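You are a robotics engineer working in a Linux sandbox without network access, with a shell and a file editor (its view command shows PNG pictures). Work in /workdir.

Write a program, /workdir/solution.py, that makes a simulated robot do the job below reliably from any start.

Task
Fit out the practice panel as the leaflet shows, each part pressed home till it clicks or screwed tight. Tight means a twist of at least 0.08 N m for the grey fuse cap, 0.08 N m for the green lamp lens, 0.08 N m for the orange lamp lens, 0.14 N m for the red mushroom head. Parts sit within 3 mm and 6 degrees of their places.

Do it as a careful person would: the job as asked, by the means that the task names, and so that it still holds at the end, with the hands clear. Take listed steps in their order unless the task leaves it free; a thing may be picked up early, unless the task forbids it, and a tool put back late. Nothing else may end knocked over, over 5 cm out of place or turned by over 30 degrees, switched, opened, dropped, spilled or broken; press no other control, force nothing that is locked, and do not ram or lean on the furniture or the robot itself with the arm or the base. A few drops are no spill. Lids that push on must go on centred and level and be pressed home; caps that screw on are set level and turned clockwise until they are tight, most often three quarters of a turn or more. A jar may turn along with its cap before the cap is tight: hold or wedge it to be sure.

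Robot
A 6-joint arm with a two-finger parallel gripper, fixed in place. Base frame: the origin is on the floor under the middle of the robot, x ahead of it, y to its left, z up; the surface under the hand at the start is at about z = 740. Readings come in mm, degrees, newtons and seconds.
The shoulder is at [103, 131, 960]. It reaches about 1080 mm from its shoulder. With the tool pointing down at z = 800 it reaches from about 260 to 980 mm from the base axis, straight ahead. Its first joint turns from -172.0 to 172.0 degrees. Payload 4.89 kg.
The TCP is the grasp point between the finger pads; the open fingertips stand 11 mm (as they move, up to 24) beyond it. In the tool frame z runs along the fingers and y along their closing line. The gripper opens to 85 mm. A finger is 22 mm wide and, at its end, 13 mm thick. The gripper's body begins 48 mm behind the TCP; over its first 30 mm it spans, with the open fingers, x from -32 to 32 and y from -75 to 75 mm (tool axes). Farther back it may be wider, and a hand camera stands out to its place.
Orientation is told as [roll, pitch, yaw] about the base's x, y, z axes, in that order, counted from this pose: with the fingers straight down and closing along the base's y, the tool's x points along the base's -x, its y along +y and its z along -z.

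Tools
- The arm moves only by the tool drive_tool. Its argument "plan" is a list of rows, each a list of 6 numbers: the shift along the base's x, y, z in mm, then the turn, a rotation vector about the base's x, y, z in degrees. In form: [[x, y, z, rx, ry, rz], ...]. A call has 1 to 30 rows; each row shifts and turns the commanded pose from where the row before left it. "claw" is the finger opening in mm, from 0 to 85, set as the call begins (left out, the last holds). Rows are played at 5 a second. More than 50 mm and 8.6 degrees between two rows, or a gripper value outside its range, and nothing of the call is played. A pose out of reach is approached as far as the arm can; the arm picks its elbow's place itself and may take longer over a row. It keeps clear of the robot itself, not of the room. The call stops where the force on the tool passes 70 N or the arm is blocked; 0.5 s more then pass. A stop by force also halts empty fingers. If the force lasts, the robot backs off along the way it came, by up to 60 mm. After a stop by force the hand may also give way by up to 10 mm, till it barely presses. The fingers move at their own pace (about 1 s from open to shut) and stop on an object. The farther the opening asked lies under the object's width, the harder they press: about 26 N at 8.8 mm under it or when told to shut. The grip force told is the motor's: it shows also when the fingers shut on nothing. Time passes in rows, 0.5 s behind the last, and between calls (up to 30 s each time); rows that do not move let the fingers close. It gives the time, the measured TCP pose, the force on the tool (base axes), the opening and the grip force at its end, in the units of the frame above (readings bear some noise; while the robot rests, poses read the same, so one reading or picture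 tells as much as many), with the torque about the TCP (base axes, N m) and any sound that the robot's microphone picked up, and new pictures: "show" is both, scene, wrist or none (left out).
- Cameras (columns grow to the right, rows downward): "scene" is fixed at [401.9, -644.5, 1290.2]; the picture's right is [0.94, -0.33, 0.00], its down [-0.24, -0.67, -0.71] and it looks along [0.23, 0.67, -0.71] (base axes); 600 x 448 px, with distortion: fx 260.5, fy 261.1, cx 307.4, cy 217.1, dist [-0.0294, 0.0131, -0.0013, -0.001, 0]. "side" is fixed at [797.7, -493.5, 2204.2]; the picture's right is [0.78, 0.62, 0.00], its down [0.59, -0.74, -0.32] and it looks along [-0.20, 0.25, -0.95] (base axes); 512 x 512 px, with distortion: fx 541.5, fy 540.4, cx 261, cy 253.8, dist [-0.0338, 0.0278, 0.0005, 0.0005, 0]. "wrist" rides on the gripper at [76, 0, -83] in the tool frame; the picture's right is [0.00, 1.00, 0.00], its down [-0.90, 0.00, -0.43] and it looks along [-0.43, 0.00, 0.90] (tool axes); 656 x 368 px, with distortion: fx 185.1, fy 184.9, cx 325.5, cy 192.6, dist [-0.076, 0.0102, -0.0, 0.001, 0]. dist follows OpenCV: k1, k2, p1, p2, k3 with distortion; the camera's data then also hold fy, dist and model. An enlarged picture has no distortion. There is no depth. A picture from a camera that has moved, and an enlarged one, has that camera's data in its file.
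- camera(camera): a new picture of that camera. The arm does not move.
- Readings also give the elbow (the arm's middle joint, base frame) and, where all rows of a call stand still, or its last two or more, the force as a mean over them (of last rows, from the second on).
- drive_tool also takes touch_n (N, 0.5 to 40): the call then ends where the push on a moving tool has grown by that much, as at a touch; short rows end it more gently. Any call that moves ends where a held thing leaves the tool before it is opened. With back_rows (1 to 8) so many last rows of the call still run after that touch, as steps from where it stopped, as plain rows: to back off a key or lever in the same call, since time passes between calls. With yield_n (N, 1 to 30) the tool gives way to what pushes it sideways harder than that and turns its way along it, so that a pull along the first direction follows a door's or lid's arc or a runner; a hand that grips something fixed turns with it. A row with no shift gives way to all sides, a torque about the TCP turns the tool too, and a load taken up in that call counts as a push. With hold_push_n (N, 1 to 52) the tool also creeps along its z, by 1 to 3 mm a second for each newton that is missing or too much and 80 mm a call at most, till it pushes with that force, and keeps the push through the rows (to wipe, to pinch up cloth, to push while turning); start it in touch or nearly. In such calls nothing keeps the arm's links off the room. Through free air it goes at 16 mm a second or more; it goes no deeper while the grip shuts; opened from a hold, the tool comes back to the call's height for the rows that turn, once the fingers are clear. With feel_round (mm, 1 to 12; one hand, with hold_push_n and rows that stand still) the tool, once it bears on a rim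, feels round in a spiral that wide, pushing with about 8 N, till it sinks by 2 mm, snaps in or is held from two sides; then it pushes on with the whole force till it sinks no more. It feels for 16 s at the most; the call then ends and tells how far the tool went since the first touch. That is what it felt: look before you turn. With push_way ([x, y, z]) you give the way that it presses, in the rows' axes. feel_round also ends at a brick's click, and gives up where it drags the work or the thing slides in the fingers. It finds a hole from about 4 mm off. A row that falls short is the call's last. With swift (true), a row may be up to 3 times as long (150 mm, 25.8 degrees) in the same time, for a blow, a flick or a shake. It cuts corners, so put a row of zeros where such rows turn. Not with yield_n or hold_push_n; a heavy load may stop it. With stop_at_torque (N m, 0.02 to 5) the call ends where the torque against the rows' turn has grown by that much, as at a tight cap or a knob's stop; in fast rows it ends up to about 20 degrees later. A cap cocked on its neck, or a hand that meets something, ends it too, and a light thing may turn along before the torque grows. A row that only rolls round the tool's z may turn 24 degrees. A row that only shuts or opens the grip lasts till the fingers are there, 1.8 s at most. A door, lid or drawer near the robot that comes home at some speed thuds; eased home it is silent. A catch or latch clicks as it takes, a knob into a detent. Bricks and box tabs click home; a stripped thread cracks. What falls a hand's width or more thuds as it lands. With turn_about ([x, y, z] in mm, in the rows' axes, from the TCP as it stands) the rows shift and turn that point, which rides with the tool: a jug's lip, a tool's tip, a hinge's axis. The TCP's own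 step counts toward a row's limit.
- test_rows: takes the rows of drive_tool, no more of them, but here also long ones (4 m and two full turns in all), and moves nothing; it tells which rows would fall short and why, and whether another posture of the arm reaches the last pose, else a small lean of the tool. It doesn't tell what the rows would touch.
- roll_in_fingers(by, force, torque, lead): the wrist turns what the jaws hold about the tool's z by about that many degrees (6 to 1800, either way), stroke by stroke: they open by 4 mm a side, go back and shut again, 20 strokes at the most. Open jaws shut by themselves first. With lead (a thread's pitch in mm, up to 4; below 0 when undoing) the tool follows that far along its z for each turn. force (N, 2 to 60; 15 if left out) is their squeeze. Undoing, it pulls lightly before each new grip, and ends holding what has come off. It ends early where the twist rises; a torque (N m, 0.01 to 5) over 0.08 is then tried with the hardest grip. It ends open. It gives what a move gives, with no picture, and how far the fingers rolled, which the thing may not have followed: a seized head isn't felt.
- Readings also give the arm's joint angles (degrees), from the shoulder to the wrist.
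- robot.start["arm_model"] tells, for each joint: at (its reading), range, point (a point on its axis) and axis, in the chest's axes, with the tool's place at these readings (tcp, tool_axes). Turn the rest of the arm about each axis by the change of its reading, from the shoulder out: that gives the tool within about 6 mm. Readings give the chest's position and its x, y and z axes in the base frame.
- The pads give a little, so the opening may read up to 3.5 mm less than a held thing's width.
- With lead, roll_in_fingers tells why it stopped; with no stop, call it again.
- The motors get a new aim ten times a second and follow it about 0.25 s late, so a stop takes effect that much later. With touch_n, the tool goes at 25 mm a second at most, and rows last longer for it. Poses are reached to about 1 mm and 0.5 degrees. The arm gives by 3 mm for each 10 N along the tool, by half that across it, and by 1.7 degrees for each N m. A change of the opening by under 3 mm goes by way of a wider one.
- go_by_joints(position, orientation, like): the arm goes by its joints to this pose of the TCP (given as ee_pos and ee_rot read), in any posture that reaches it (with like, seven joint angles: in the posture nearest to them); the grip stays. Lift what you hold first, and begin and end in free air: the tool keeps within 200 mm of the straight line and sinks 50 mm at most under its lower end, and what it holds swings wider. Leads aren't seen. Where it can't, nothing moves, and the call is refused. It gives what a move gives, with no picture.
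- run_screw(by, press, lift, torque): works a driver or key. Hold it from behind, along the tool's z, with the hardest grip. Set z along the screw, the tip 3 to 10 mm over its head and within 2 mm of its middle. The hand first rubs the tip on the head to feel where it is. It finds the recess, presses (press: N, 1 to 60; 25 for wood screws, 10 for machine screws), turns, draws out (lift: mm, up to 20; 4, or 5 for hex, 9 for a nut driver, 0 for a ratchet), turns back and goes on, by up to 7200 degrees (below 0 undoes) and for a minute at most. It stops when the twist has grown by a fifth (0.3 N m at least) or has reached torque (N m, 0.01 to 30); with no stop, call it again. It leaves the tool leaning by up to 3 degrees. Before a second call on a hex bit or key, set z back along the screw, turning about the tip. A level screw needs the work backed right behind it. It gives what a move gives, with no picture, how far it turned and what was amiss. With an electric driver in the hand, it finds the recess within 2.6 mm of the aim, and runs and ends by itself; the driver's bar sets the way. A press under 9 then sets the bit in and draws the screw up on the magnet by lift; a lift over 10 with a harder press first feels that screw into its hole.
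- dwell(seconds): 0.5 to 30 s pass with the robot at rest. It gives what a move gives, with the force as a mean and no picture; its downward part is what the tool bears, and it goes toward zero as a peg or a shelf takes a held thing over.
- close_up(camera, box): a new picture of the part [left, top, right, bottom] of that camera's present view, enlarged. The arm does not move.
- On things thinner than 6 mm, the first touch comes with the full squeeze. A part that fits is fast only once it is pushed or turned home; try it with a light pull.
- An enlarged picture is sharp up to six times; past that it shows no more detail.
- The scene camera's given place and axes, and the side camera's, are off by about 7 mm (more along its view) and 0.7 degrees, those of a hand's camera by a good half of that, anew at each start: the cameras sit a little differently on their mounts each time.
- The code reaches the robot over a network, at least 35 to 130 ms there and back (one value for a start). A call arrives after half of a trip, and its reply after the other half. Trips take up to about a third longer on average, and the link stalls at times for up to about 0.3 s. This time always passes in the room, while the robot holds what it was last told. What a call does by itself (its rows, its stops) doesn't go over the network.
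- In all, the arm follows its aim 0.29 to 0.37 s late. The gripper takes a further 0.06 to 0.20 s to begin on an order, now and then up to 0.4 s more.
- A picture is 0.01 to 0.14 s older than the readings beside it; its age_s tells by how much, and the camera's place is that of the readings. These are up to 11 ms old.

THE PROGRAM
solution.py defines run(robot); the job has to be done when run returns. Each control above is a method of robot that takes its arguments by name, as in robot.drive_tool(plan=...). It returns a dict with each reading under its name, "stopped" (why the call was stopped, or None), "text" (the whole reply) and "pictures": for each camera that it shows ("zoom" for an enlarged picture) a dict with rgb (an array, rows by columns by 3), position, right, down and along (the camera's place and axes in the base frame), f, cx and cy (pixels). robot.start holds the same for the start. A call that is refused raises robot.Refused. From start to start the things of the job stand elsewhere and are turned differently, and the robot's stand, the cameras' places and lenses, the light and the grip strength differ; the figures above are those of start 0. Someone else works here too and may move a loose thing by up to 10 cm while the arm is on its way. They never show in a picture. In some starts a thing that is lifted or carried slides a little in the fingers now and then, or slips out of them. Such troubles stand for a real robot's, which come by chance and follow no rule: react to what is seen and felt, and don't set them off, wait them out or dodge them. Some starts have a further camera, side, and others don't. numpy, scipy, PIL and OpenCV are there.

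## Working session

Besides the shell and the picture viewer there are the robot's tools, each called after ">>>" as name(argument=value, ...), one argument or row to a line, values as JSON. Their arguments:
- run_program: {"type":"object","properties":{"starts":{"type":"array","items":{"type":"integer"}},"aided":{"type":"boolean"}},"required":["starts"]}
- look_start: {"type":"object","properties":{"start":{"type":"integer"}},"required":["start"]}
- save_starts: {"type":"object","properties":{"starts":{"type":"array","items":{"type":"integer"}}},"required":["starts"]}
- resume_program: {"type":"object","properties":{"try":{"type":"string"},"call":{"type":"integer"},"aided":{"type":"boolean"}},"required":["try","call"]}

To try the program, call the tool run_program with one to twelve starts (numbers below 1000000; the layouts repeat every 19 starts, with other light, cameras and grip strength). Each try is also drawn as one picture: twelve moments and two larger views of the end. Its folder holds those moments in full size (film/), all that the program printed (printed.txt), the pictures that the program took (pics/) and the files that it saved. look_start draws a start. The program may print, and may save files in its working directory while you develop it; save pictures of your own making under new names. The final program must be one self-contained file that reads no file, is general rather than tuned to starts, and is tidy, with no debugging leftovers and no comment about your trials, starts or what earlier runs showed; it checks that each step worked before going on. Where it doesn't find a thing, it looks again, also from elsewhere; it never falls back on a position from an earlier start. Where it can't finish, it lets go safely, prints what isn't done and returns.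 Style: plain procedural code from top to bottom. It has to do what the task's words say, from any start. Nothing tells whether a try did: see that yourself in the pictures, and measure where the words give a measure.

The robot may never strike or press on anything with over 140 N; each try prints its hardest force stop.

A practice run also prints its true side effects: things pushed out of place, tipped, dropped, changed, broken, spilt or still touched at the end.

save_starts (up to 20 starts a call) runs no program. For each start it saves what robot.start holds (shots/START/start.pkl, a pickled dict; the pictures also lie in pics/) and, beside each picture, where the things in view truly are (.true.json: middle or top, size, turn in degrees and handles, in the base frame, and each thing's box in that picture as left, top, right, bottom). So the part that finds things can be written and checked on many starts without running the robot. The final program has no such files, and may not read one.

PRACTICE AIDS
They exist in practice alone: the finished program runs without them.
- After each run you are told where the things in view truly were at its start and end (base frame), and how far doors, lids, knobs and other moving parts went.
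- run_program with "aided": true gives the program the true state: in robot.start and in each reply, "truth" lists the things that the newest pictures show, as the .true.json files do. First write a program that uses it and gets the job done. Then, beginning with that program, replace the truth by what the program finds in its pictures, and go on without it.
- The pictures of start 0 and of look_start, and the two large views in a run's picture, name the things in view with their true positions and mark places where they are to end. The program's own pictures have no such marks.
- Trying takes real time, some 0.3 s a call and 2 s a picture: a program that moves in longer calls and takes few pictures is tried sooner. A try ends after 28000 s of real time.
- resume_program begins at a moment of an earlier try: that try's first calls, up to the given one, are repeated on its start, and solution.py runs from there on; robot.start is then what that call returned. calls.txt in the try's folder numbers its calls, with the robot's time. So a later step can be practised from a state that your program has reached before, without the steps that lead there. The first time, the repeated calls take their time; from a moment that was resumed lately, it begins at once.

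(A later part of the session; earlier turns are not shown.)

View /workdir/pics/m_scene_0.png

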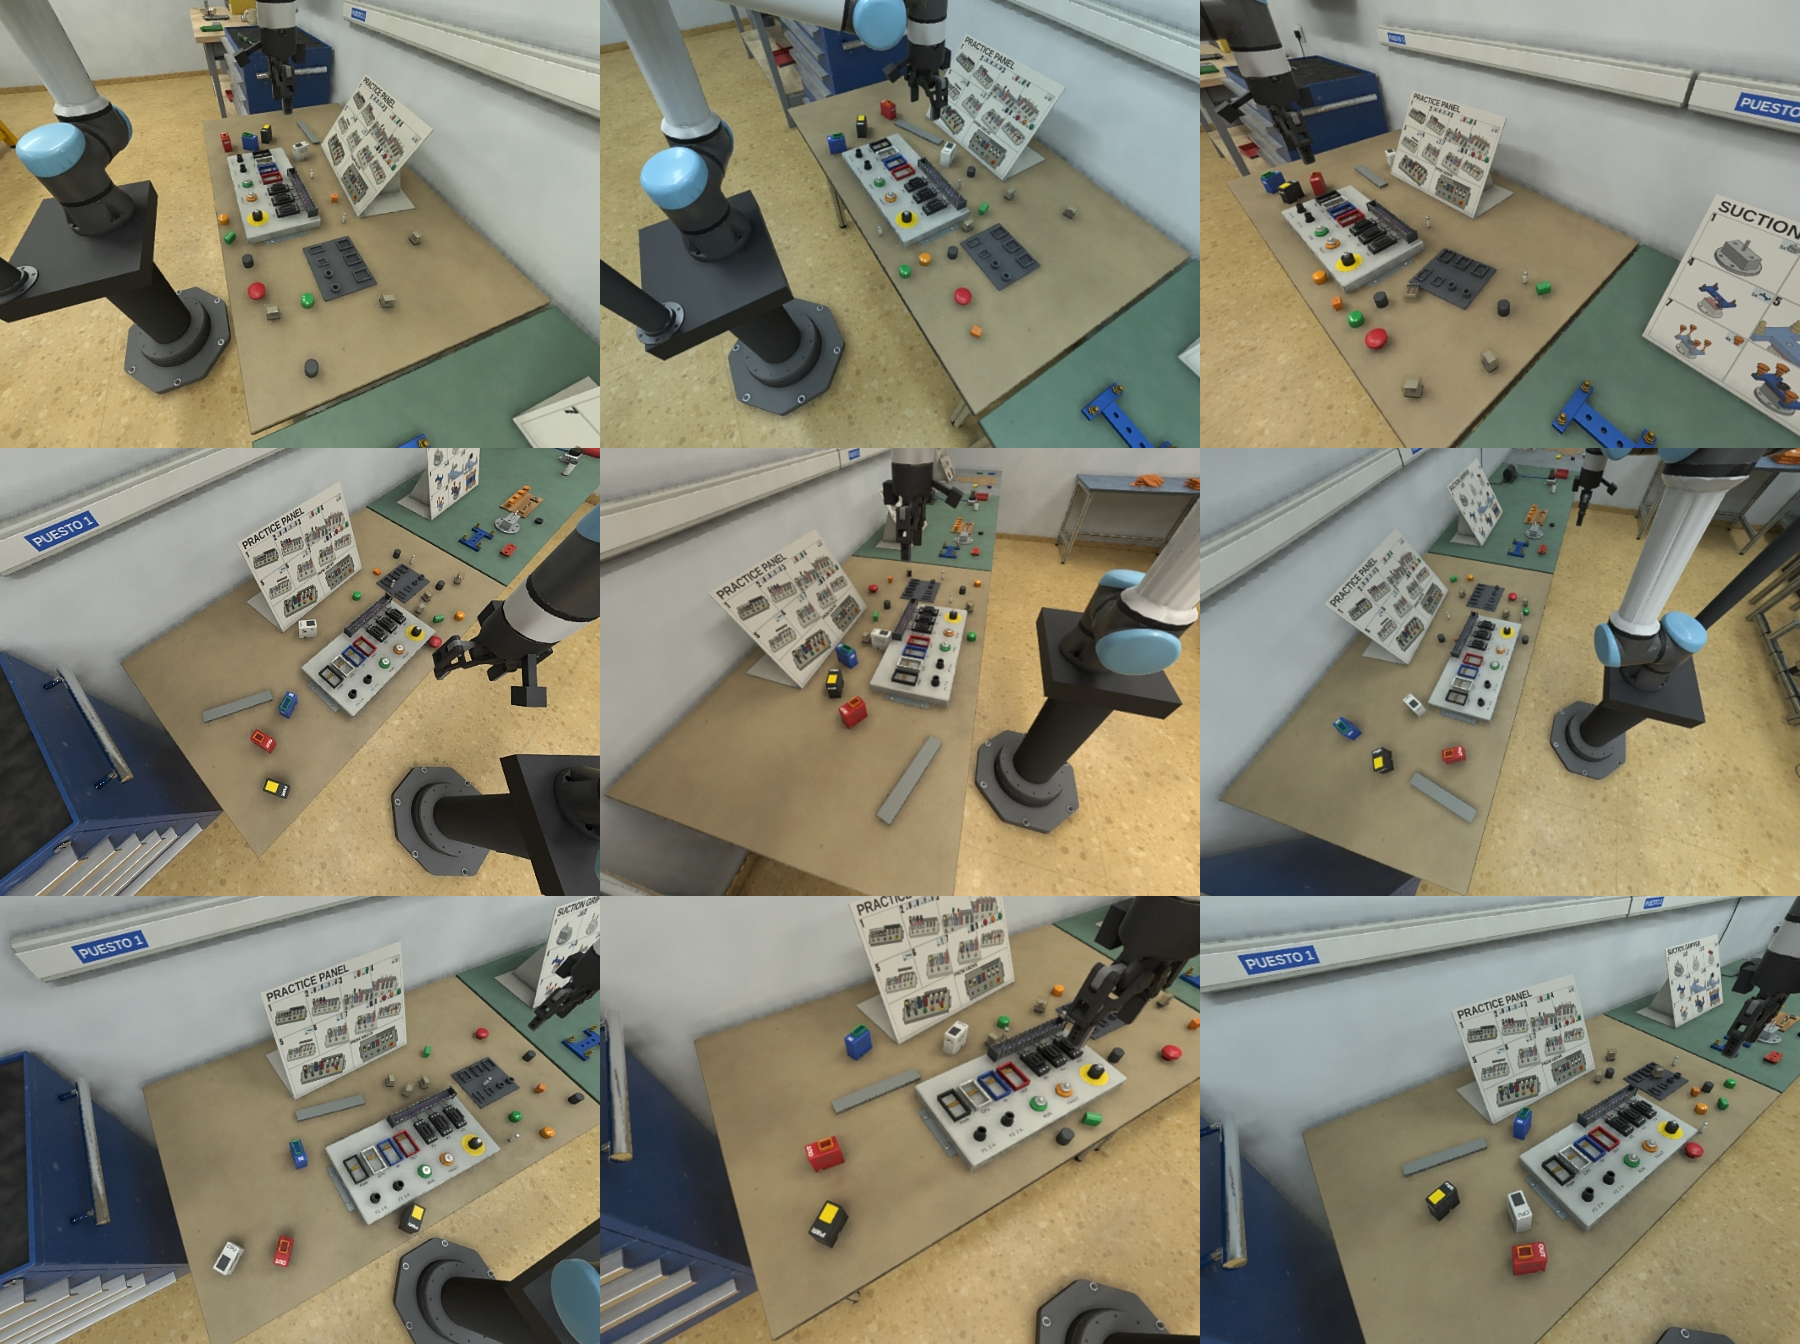

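```bash
mkdir -p /workdir/dev; cd /workdir; cat > dev/base.py <<'EOF'
import numpy as np, cv2, pickle
from scipy.spatial.transform import Rotation as Rot
R0 = np.diag([-1.0, 1.0, -1.0])
def rot_of(rpy):
    return Rot.from_euler('xyz', rpy, degrees=True).as_matrix() @ R0
class Arm:
    def __init__(s, robot):
        s.r = robot; s.last = robot.start
    @property
    def p(s): return np.array(s.last['ee_pos'], float)
    @property
    def R(s): return rot_of(s.last['ee_rot'])
    def go(s, p=None, rpy=None, step=45, **kw):
        p = s.p if p is None else np.array(p, float)
        R = s.R if rpy is None else rot_of(rpy)
        d = p - s.p; rv = Rot.from_matrix(R @ s.R.T).as_rotvec(degrees=True)
        n = int(max(1, np.ceil(np.linalg.norm(d) / step), np.ceil(np.linalg.norm(rv) / 8)))
        row = list(map(float, np.r_[d, rv] / n))
        while n > 0:
            k = min(n, 30); n -= k
            s.last = s.r.drive_tool(plan=[row] * k, **kw)
            if s.last['stopped']: print('STOP', s.last['stopped']); break
        return s.last
def save(name, o):
    pickle.dump(o, open(name + '.pkl', 'wb'))
EOF
cat dev/base.py > solution.py; cat >> solution.py <<'EOF'
def run(robot):
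    a = Arm(robot)
    print(robot.start.get('truth'))
    r = a.go([560, 0, 1000], [0, -35, 0], show='wrist'); print(r['text'])
    for box in ([180, 20, 480, 220],[200,40,330,130],[320,40,450,130],[200,120,330,210],[320,120,450,210]):
        r = robot.close_up(camera='wrist', box=box); print(r['text']); print({k:(v if k!='rgb' else v.shape) for k,v in r['pictures']['zoom'].items()})
    r = a.go([600, 50, 950], [0, 25, 0], show='wrist'); print(r['text'])
    r = robot.close_up(camera='wrist', box=[130,80,530,300])
EOF
```

```text
(no output)
```

>>> run_program(
  starts=[0],
  aided=true,
)

```text
start 0: the program ran to its end; ended at 5 s after 8 calls; force stops 0; side effects: none; picture: runs/002_start0/film.png
truly, at the start (base frame, mm): white fuse middle [669.0, 47.0, 759.0], turned 164.0 degrees; white fuse middle [683.0, -182.0, 759.0], turned 109.0 degrees; black power module middle [581.0, 355.0, 769.0], turned 150.0 degrees; white processor module middle [675.0, 184.0, 769.0], turned -73.0 degrees; blue input module middle [506.0, 310.0, 772.0], turned -128.0 degrees; red output module middle [417.0, 342.0, 772.0], turned 3.0 degrees; green terminal block middle [363.0, -145.0, 752.0], turned -46.0 degrees; orange terminal block middle [695.0, -88.0, 752.0], turned -116.0 degrees; clear relay middle [834.0, -314.0, 760.0], turned 1.0 degrees; clear relay middle [665.0, -446.0, 760.0], turned 77.0 degrees; clear relay middle [420.0, -388.0, 760.0], turned 81.0 degrees; grey fuse cap middle [394.0, -237.0, 754.0], turned -31.0 degrees; grey fuse cap middle [461.0, -515.0, 754.0], turned -72.0 degrees; green lamp lens middle [500.0, -383.0, 751.0], turned -98.0 degrees; orange lamp lens middle [355.0, -67.0, 751.0], turned -99.0 degrees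; red mushroom head middle [399.0, -327.0, 754.0], turned -75.0 degrees
truly, at the end (base frame, mm): white fuse middle [669.0, 47.0, 759.0], turned 164.0 degrees; white fuse middle [683.0, -182.0, 759.0], turned 109.0 degrees; black power module middle [581.0, 355.0, 769.0], turned 150.0 degrees; white processor module middle [675.0, 184.0, 769.0], turned -73.0 degrees; blue input module middle [506.0, 310.0, 772.0], turned -128.0 degrees; red output module middle [417.0, 342.0, 772.0], turned 3.0 degrees; green terminal block middle [363.0, -145.0, 752.0], turned -46.0 degrees; orange terminal block middle [695.0, -88.0, 752.0], turned -116.0 degrees; clear relay middle [834.0, -314.0, 760.0], turned 1.0 degrees; clear relay middle [665.0, -446.0, 760.0], turned 77.0 degrees; clear relay middle [420.0, -388.0, 760.0], turned 81.0 degrees; grey fuse cap middle [394.0, -237.0, 754.0], turned -31.0 degrees; grey fuse cap middle [461.0, -515.0, 754.0], turned -72.0 degrees; green lamp lens middle [500.0, -383.0, 751.0], turned -98.0 degrees; orange lamp lens middle [355.0, -67.0, 751.0], turned -99.0 degrees; red mushroom head middle [399.0, -327.0, 754.0], turned -75.0 degrees
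yaw': -75.0, 'tilt': 0, 'foot_top_z': [740.0, 768.0]}]
t: 1.7
ee_pos: [559.4, -0.0, 1000.6]
ee_rot: [0.0, -35.0, 0.0]
force: [-0.3, -0.6, 0.9]
ft_torque: [0.01, -0.04, 0.0]
gripper_width: 85.3
finger_force: 0.1
joint angles: [-21.8, -8.4, 0.0, 135.4, 160.1, 77.7, -18.2]
elbow: [2.3, 25.9, 1380.8]
joints allow a turn about the tool's z of: [190.0, -150.0]
chest position: [0.0, -0.2, 959.9]
chest axes: [[1.0, 0.0, 0.0], [0.0, 1.0, 0.0], [0.0, 0.0, 1.0]]
1.67 times; it has an f, cx and cy of its own
{'position': array([ 4.4840e+02, -4.0000e-01,  1.0244e+03]), 'right': array([-3.e-04,  1.e+00,  9.e-04]), 'down': array([ 4.925e-01, -6.000e-04,  8.704e-01]), 'along': array([ 8.704e-01,  8.000e-04, -4.925e-01]), 'f': 309.9, 'cx': 320.2, 'cy': 324.4, 'age_s': 0.042, 'rgb': (373, 656, 3)}
3.59 times; it has an f, cx and cy of its own
{'position': array([ 4.4840e+02, -4.0000e-01,  1.0244e+03]), 'right': array([-3.e-04,  1.e+00,  1.e-03]), 'down': array([ 4.925e-01, -7.000e-04,  8.704e-01]), 'along': array([ 8.704e-01,  8.000e-04, -4.925e-01]), 'f': 664.1, 'cx': 566.6, 'cy': 599.7, 'age_s': 0.036, 'rgb': (373, 656, 3)}
3.61 times; it has an f, cx and cy of its own
{'position': array([ 4.4840e+02, -4.0000e-01,  1.0244e+03]), 'right': array([-4.0e-04,  1.0e+00,  1.2e-03]), 'down': array([ 4.924e-01, -8.000e-04,  8.704e-01]), 'along': array([ 0.8704,  0.001 , -0.4924]), 'f': 669.1, 'cx': 94.0, 'cy': 601.5, 'age_s': 0.039, 'rgb': (373, 656, 3)}
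3.95 times; it has an f, cx and cy of its own
{'position': array([ 4.4840e+02, -4.0000e-01,  1.0244e+03]), 'right': array([-5.0e-04,  1.0e+00,  1.2e-03]), 'down': array([ 4.925e-01, -8.000e-04,  8.703e-01]), 'along': array([ 0.8703,  0.001 , -0.4925]), 'f': 731.2, 'cx': 579.5, 'cy': 301.5, 'age_s': 0.043, 'rgb': (373, 656, 3)}
3.97 times; it has an f, cx and cy of its own
{'position': array([ 4.4840e+02, -4.0000e-01,  1.0244e+03]), 'right': array([-5.0e-04,  1.0e+00,  1.3e-03]), 'down': array([ 0.4926, -0.0009,  0.8703]), 'along': array([ 0.8703,  0.0011, -0.4926]), 'f': 734.2, 'cx': 81.0, 'cy': 301.5, 'age_s': 0.036, 'rgb': (373, 656, 3)}
t: 4.5
ee_pos: [600.4, 49.6, 949.2]
ee_rot: [-0.1, 25.0, 0.0]
force: [-0.1, -0.6, 0.1]
ft_torque: [0.01, 0.02, 0.0]
gripper_width: 85.3
finger_force: 0.0
joint angles: [-7.6, 24.0, 0.0, 86.6, 85.8, 93.3, -6.9]
elbow: [230.8, -17.0, 1347.7]
joints allow a turn about the tool's z of: [180.0, -160.0]
chest position: [0.0, -0.2, 959.9]
chest axes: [[1.0, 0.0, 0.0], [0.0, 1.0, 0.0], [0.0, 0.0, 1.0]]
```

```bash
cd /workdir; ls -R runs/002_start0; head -c 1500 runs/002_start0/printed.txt; cat runs/002_start0/calls.txt; ls runs
```

```text
runs/002_start0:
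calls.txt
film
film.png
pics
printed.txt
solution.py

runs/002_start0/film:
00_0s.png
01_0s.png
02_0s.png
03_0s.png
04_0s.png
05_0s.png
06_5s.png
07_5s.png
08_5s.png
09_5s.png
10_5s.png
11_5s.png

runs/002_start0/pics:
000_scene.json
000_scene.png
000_side.json
000_side.png
000_wrist.json
000_wrist.png
001_wrist.json
001_wrist.png
002_zoom.json
002_zoom.png
003_zoom.json
003_zoom.png
004_zoom.json
004_zoom.png
005_zoom.json
005_zoom.png
006_zoom.json
006_zoom.png
007_wrist.json
007_wrist.png
008_zoom.json
008_zoom.png
[{'name': 'white fuse', 'centre': [669.0, 47.0, 759.0], 'size': [10.0, 10.0, 38.0], 'yaw': 164.0, 'tilt': 0, 'foot_top_z': [740.0, 778.0]}, {'name': 'white fuse', 'centre': [683.0, -182.0, 759.0], 'size': [10.0, 10.0, 38.0], 'yaw': 109.0, 'tilt': 0, 'foot_top_z': [740.0, 778.0]}, {'name': 'black power module', 'centre': [581.0, 355.0, 769.0], 'size': [30.0, 56.0, 58.0], 'yaw': 150.0, 'tilt': 0, 'foot_top_z': [740.0, 798.0]}, {'name': 'white processor module', 'centre': [675.0, 184.0, 769.0], 'size': [30.0, 56.0, 58.0], 'yaw': -73.0, 'tilt': 0, 'foot_top_z': [740.0, 798.0]}, {'name': 'blue input module', 'centre': [506.0, 310.0, 772.0], 'size': [30.0, 56.0, 64.0], 'yaw': -128.0, 'tilt': 0, 'foot_top_z': [740.0, 804.0]}, {'name': 'red output module', 'centre': [417.0, 342.0, 772.0], 'size': [30.0, 56.0, 64.0], 'yaw': 3.0, 'tilt': 0, 'foot_top_z': [740.0, 804.0]}, {'name': 'green terminal block', 'centre': [363.0, -145.0, 752.0], 'size': [17.0, 30.0, 24.0], 'yaw': -46.0, 'tilt': 0, 'foot_top_z': [740.0, 764.0]}, {'name': 'orange terminal block', 'centre': [695.0, -88.0, 752.0], 'size': [17.0, 20.0, 24.0], 'yaw': -116.0, 'tilt': 0, 'foot_top_z': [740.0, 764.0]}, {'name': 'clear relay', 'centre': [834.0, -314.0, 760.0], 'size': [21.0, 28.0, 41.0], 'yaw': 1.0, 'tilt':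 0, 'foot_top_z': [740.0, 781.0]}, {'name': 'clear relay', 'centre': [665.0, -446.0, 760.0], 'size': [21.0, 28.0, 41.0], 'yaw': 77.0, 'tilt': 0, 'foot_top_z': [740.0, 781.0]}, {'name': 'clear relay', 'centre': [420.0, 1 1.7 s drive_tool
2 1.8 s close_up
3 1.8 s close_up
4 1.9 s close_up
5 2.0 s close_up
6 2.0 s close_up
7 4.5 s drive_tool
8 4.5 s close_up
002_start0
```

View /workdir/runs/002_start0/pics/002_zoom.png

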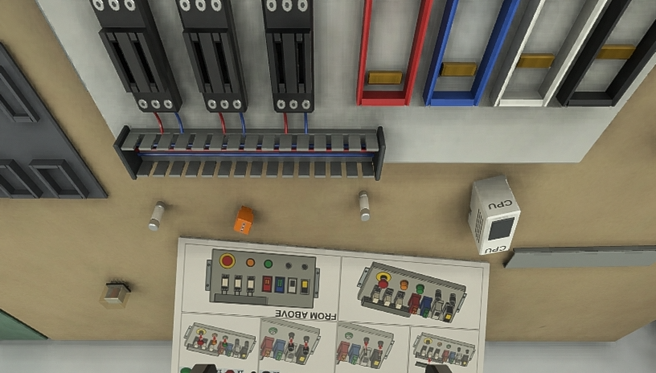

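View /workdir/runs/002_start0/pics/008_zoom.png

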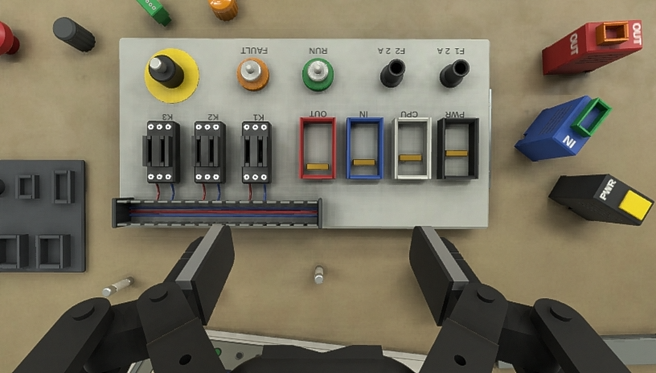

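View /workdir/runs/002_start0/film.png

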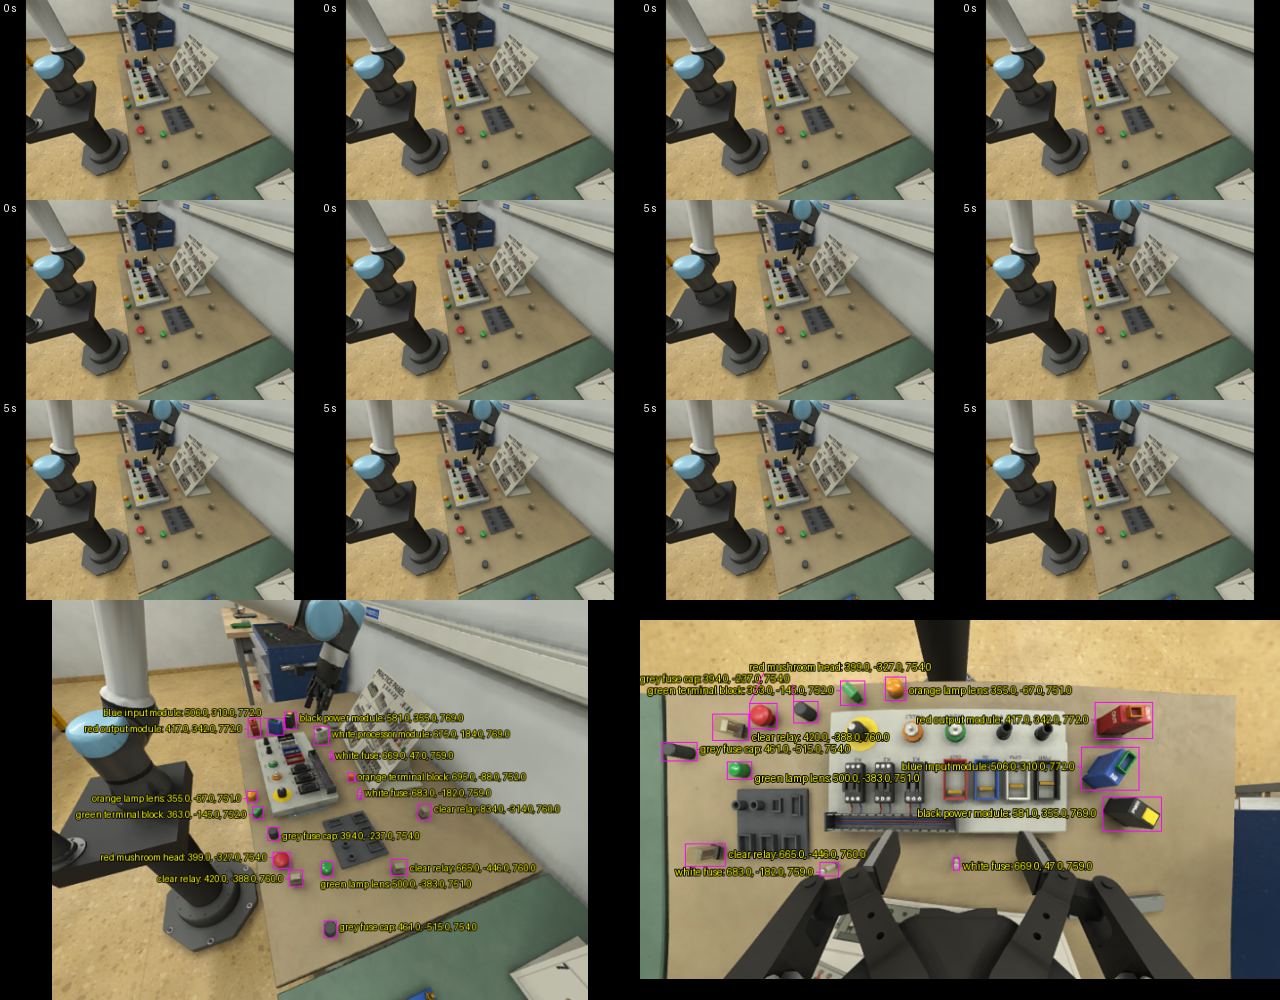

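```bash
cd /workdir; cat dev/base.py > solution.py; cat >> solution.py <<'EOF'
def zoom_at(robot, pic, P, w=110):
    d = np.array(P) - pic['position']
    x = d @ pic['right'] / (d @ pic['along']); y = d @ pic['down'] / (d @ pic['along'])
    u = pic['cx'] + pic['f'] * x; v = pic['cy'] + pic['f'] * y
    return robot.close_up(camera='wrist', box=[int(u-w/2), int(v-w*.28), int(u+w/2), int(v+w*.28)])
def run(robot):
    a = Arm(robot)
    r = a.go([660, 0, 1060], [0, -65, 0], show='wrist'); print(r['text'])
    r = robot.close_up(camera='wrist', box=[180,30,480,200])
    for v in (40, 90, 140):
        for u in (210, 320):
            r = robot.close_up(camera='wrist', box=[u,v,u+125,v+70])
    robot.close_up(camera='scene', box=[310,70,440,220])
EOF
```

```text
(no output)
```

>>> run_program(
  starts=[0],
  aided=true,
)

```text
start 0: the program ran to its end; ended at 3 s after 9 calls; force stops 0; side effects: none; picture: runs/003_start0/film.png
truly, at the start (base frame, mm): white fuse middle [669.0, 47.0, 759.0], turned 164.0 degrees; white fuse middle [683.0, -182.0, 759.0], turned 109.0 degrees; black power module middle [581.0, 355.0, 769.0], turned 150.0 degrees; white processor module middle [675.0, 184.0, 769.0], turned -73.0 degrees; blue input module middle [506.0, 310.0, 772.0], turned -128.0 degrees; red output module middle [417.0, 342.0, 772.0], turned 3.0 degrees; green terminal block middle [363.0, -145.0, 752.0], turned -46.0 degrees; orange terminal block middle [695.0, -88.0, 752.0], turned -116.0 degrees; clear relay middle [834.0, -314.0, 760.0], turned 1.0 degrees; clear relay middle [665.0, -446.0, 760.0], turned 77.0 degrees; clear relay middle [420.0, -388.0, 760.0], turned 81.0 degrees; grey fuse cap middle [394.0, -237.0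, 754.0], turned -31.0 degrees; grey fuse cap middle [461.0, -515.0, 754.0], turned -72.0 degrees; green lamp lens middle [500.0, -383.0, 751.0], turned -98.0 degrees; orange lamp lens middle [355.0, -67.0, 751.0], turned -99.0 degrees; red mushroom head middle [399.0, -327.0, 754.0], turned -75.0 degrees
truly, at the end (base frame, mm): white fuse middle [669.0, 47.0, 759.0], turned 164.0 degrees; white fuse middle [683.0, -182.0, 759.0], turned 109.0 degrees; black power module middle [581.0, 355.0, 769.0], turned 150.0 degrees; white processor module middle [675.0, 184.0, 769.0], turned -73.0 degrees; blue input module middle [506.0, 310.0, 772.0], turned -128.0 degrees; red output module middle [417.0, 342.0, 772.0], turned 3.0 degrees; green terminal block middle [363.0, -145.0, 752.0], turned -46.0 degrees; orange terminal block middle [695.0, -88.0, 752.0], turned -116.0 degrees; clear relay middle [834.0, -314.0, 760.0], turned 1.0 degrees; clear relay middle [665.0, -446.0, 760.0], turned 77.0 degrees; clear relay middle [420.0, -388.0, 760.0], turned 81.0 degrees; grey fuse cap middle [394.0, -237.0, 754.0], turned -31.0 degrees; grey fuse cap middle [461.0, -515.0, 754.0], turned -72.0 degrees; green lamp lens middle [500.0, -383.0, 751.0], turned -98.0 degrees; orange lamp lens middle [355.0, -67.0, 751.0], turned -99.0 degrees; red mushroom head middle [399.0, -327.0, 754.0], turned -75.0 degrees
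t: 2.6
ee_pos: [659.9, -0.4, 1058.8]
ee_rot: [-0.1, -64.8, 0.1]
force: [-0.1, -0.7, 1.1]
ft_torque: [0.02, -0.02, 0.0]
gripper_width: 85.3
finger_force: 0.1
joint angles: [-20.7, 9.2, 0.0, 132.4, 204.9, 71.4, -9.2]
elbow: [123.3, -20.1, 1380.8]
joints allow a turn about the tool's z of: [180.0, -160.0]
chest position: [0.1, -0.2, 959.9]
chest axes: [[1.0, 0.0, 0.0], [0.0, 1.0, 0.0], [0.0, 0.0, 1.0]]
```

```bash
cd /workdir; python3 -c "
import cv2,numpy as np
ims=[cv2.imread(f'runs/003_start0/pics/00{i}_zoom.png') for i in range(3,9)]
o=np.vstack([np.hstack(ims[i:i+2]) for i in (0,2,4)])
cv2.imwrite('pics/leaf.png',o[::-1,::-1])
cv2.imwrite('pics/leaf0.png',cv2.resize(cv2.imread('runs/003_start0/pics/002_zoom.png')[::-1,::-1],None,fx=2,fy=2,interpolation=cv2.INTER_CUBIC))
"
```

```text
(no output)
```

View /workdir/pics/leaf.png

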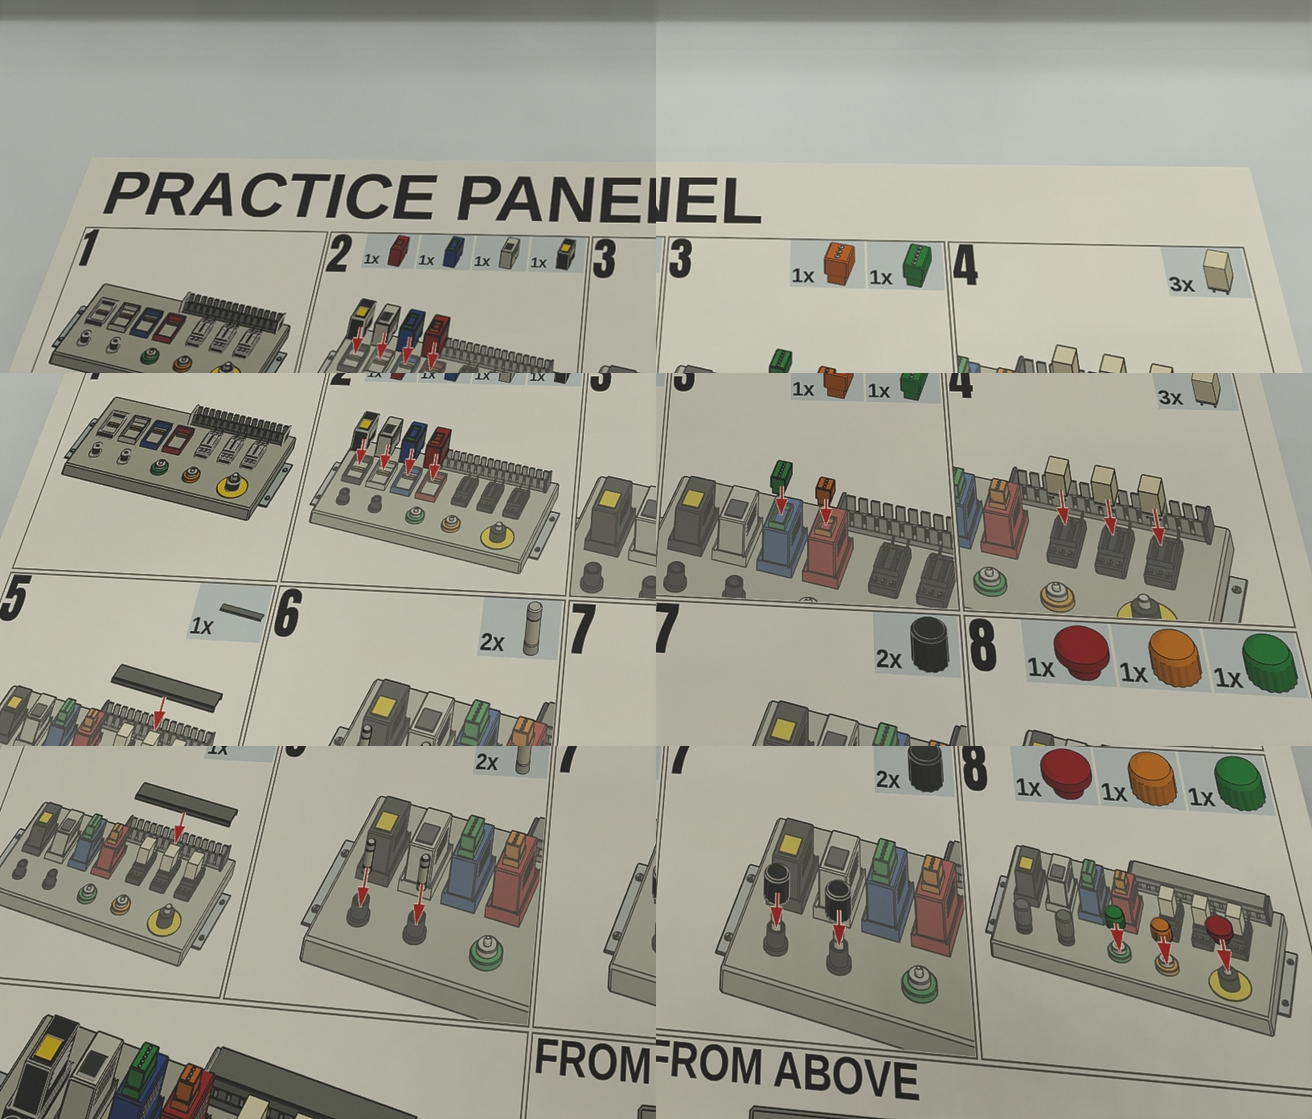

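View /workdir/pics/leaf0.png

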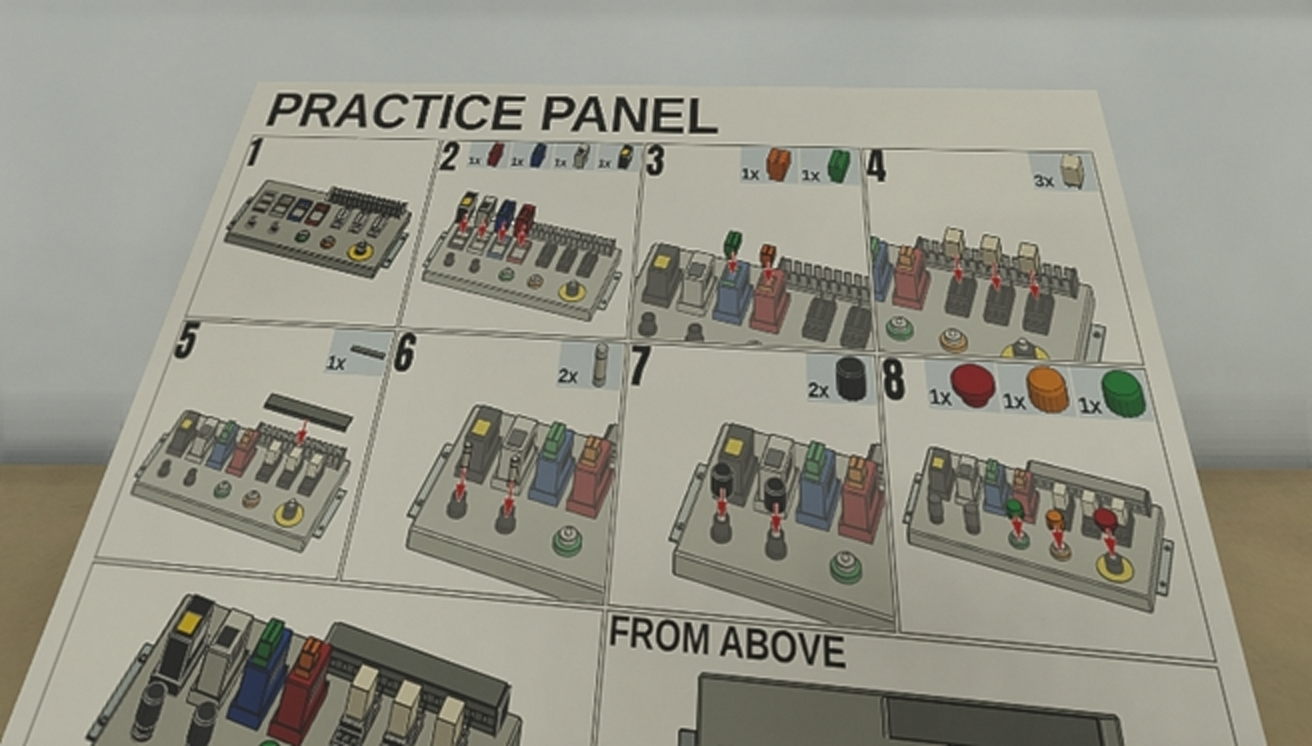

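```bash
cd /workdir; cat >> dev/base.py <<'EOF'
CAM = np.array([76.0, 0, -83]); ALONG = np.array([-0.4306, 0, 0.9025])
def project(pic, P):
    d = np.array(P, float) - pic['position']
    x = d @ pic['right'] / (d @ pic['along']); y = d @ pic['down'] / (d @ pic['along'])
    if 'dist' in pic:
        k = pic['dist']; r2 = x*x + y*y; s = 1 + k[0]*r2 + k[1]*r2*r2
        x, y = x*s + 2*k[2]*x*y + k[3]*(r2+2*x*x), y*s + k[2]*(r2+2*y*y) + 2*k[3]*x*y
    return np.stack([pic['cx'] + pic['f'] * x, pic['cy'] + pic.get('fy', pic['f']) * y], -1)
def wristpic(a):
    p = dict(a.r.start['pictures']['wrist']); R = a.R
    p['position'] = a.p + R @ CAM; p['right'] = R[:,1]; p['along'] = R @ ALONG; p['down'] = np.cross(p['along'], p['right'])
    return p
def zoom_at(a, P, w=110):
    u, v = project(wristpic(a), P)
    return a.r.close_up(camera='wrist', box=[int(u-w/2), int(v-w*.28), int(u+w/2), int(v+w*.28)])['pictures']['zoom']
def aim(a, P, dist, pitch, yaw, up=20):
    R = rot_of([0, pitch, yaw])
    dirn = R @ Rot.from_euler('y', up, degrees=True).apply(ALONG)
    a.go(np.array(P) - dirn * dist - R @ CAM, [0, pitch, yaw])
EOF
cat dev/base.py > solution.py; cat >> solution.py <<'EOF'
def run(robot):
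    a = Arm(robot)
    a.go([620, 0, 1000], [0, -50, 0])
    zoom_at(a, [775, 60, 800], 150); zoom_at(a, [775, -90, 800], 150)
    a.go([560, 0, 1000], [0, 0, 0])
    for P in ([530,140,780],[530,50,780],[540,-80,780],[440,130,780],[440,0,780],[440,-110,780],[600,-80,790]):
        aim(a, P, 200, 0, 0, 20); zoom_at(a, P, 130)
    for P in ([530,140,780],[530,50,780],[540,-80,780],[440,130,780],[440,0,780],[440,-110,780],[600,-80,790]):
        aim(a, P, 220, -25, 80, 10); zoom_at(a, P, 130)
    a.go(a.p+[0,0,80], [0,0,0])
    for t in robot.start['truth']:
        P = t['centre']
        if t['name'] in ('white fuse',) and P[1]>0: continue
        aim(a, P, 230, -15, 0 if P[0]>500 else (-60 if P[1]<0 else 60), 5); zoom_at(a, P, 110)
        a.go(a.p+[0,0,60])
EOF
```

```text
(no output)
```

>>> run_program(
  starts=[0],
  aided=true,
)

```text
start 0: the program ran to its end; ended at 92 s after 78 calls; force stops 0; side effects: none; picture: runs/004_start0/film.png
truly, at the start (base frame, mm): white fuse middle [669.0, 47.0, 759.0], turned 164.0 degrees; white fuse middle [683.0, -182.0, 759.0], turned 109.0 degrees; black power module middle [581.0, 355.0, 769.0], turned 150.0 degrees; white processor module middle [675.0, 184.0, 769.0], turned -73.0 degrees; blue input module middle [506.0, 310.0, 772.0], turned -128.0 degrees; red output module middle [417.0, 342.0, 772.0], turned 3.0 degrees; green terminal block middle [363.0, -145.0, 752.0], turned -46.0 degrees; orange terminal block middle [695.0, -88.0, 752.0], turned -116.0 degrees; clear relay middle [834.0, -314.0, 760.0], turned 1.0 degrees; clear relay middle [665.0, -446.0, 760.0], turned 77.0 degrees; clear relay middle [420.0, -388.0, 760.0], turned 81.0 degrees; grey fuse cap middle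 [394.0, -237.0, 754.0], turned -31.0 degrees; grey fuse cap middle [461.0, -515.0, 754.0], turned -72.0 degrees; green lamp lens middle [500.0, -383.0, 751.0], turned -98.0 degrees; orange lamp lens middle [355.0, -67.0, 751.0], turned -99.0 degrees; red mushroom head middle [399.0, -327.0, 754.0], turned -75.0 degrees
truly, at the end (base frame, mm): white fuse middle [669.0, 47.0, 759.0], turned 164.0 degrees; white fuse middle [683.0, -182.0, 759.0], turned 109.0 degrees; black power module middle [581.0, 355.0, 769.0], turned 150.0 degrees; white processor module middle [675.0, 184.0, 769.0], turned -73.0 degrees; blue input module middle [506.0, 310.0, 772.0], turned -128.0 degrees; red output module middle [417.0, 342.0, 772.0], turned 3.0 degrees; green terminal block middle [363.0, -145.0, 752.0], turned -46.0 degrees; orange terminal block middle [695.0, -88.0, 752.0], turned -116.0 degrees; clear relay middle [834.0, -314.0, 760.0], turned 1.0 degrees; clear relay middle [665.0, -446.0, 760.0], turned 77.0 degrees; clear relay middle [420.0, -388.0, 760.0], turned 81.0 degrees; grey fuse cap middle [394.0, -237.0, 754.0], turned -31.0 degrees; grey fuse cap middle [461.0, -515.0, 754.0], turned -72.0 degrees; green lamp lens middle [500.0, -383.0, 751.0], turned -98.0 degrees; orange lamp lens middle [355.0, -67.0, 751.0], turned -99.0 degrees; red mushroom head middle [399.0, -327.0, 754.0], turned -75.0 degrees
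```

```bash
cd /workdir; cat > dev/mont.py <<'EOF'
import sys, cv2, numpy as np, glob
def mont(files, out, cols=2, flip=False, scale=1, label=True):
    ims=[cv2.imread(f) if isinstance(f,str) else f for f in files]
    h=max(i.shape[0] for i in ims); w=max(i.shape[1] for i in ims)
    rows=(len(ims)+cols-1)//cols
    o=np.zeros((rows*h,cols*w,3),np.uint8)
    for j,im in enumerate(ims):
        if flip: im=im[::-1,::-1].copy()
        if label and isinstance(files[j],str): cv2.putText(im,files[j].split('/')[-1][:-4],(3,14),0,.45,(0,255,255),1)
        o[j//cols*h:j//cols*h+im.shape[0],j%cols*w:j%cols*w+im.shape[1]]=im
    if scale!=1: o=cv2.resize(o,None,fx=scale,fy=scale,interpolation=cv2.INTER_AREA if scale<1 else cv2.INTER_CUBIC)
    cv2.imwrite(out,o)
if __name__=='__main__':
    out,cols,flip,scale=sys.argv[1:5]
    mont(sys.argv[5:],out,int(cols),flip=='1',float(scale))
EOF
F=($(ls runs/004_start0/pics/*zoom.png)); echo ${#F[@]}
python3 dev/mont.py pics/a.png 3 1 1 ${F[@]:0:9}
python3 dev/mont.py pics/b.png 3 1 1 ${F[@]:9:7}
python3 dev/mont.py pics/c.png 3 1 1 ${F[@]:16:15}
```

```text
31
```

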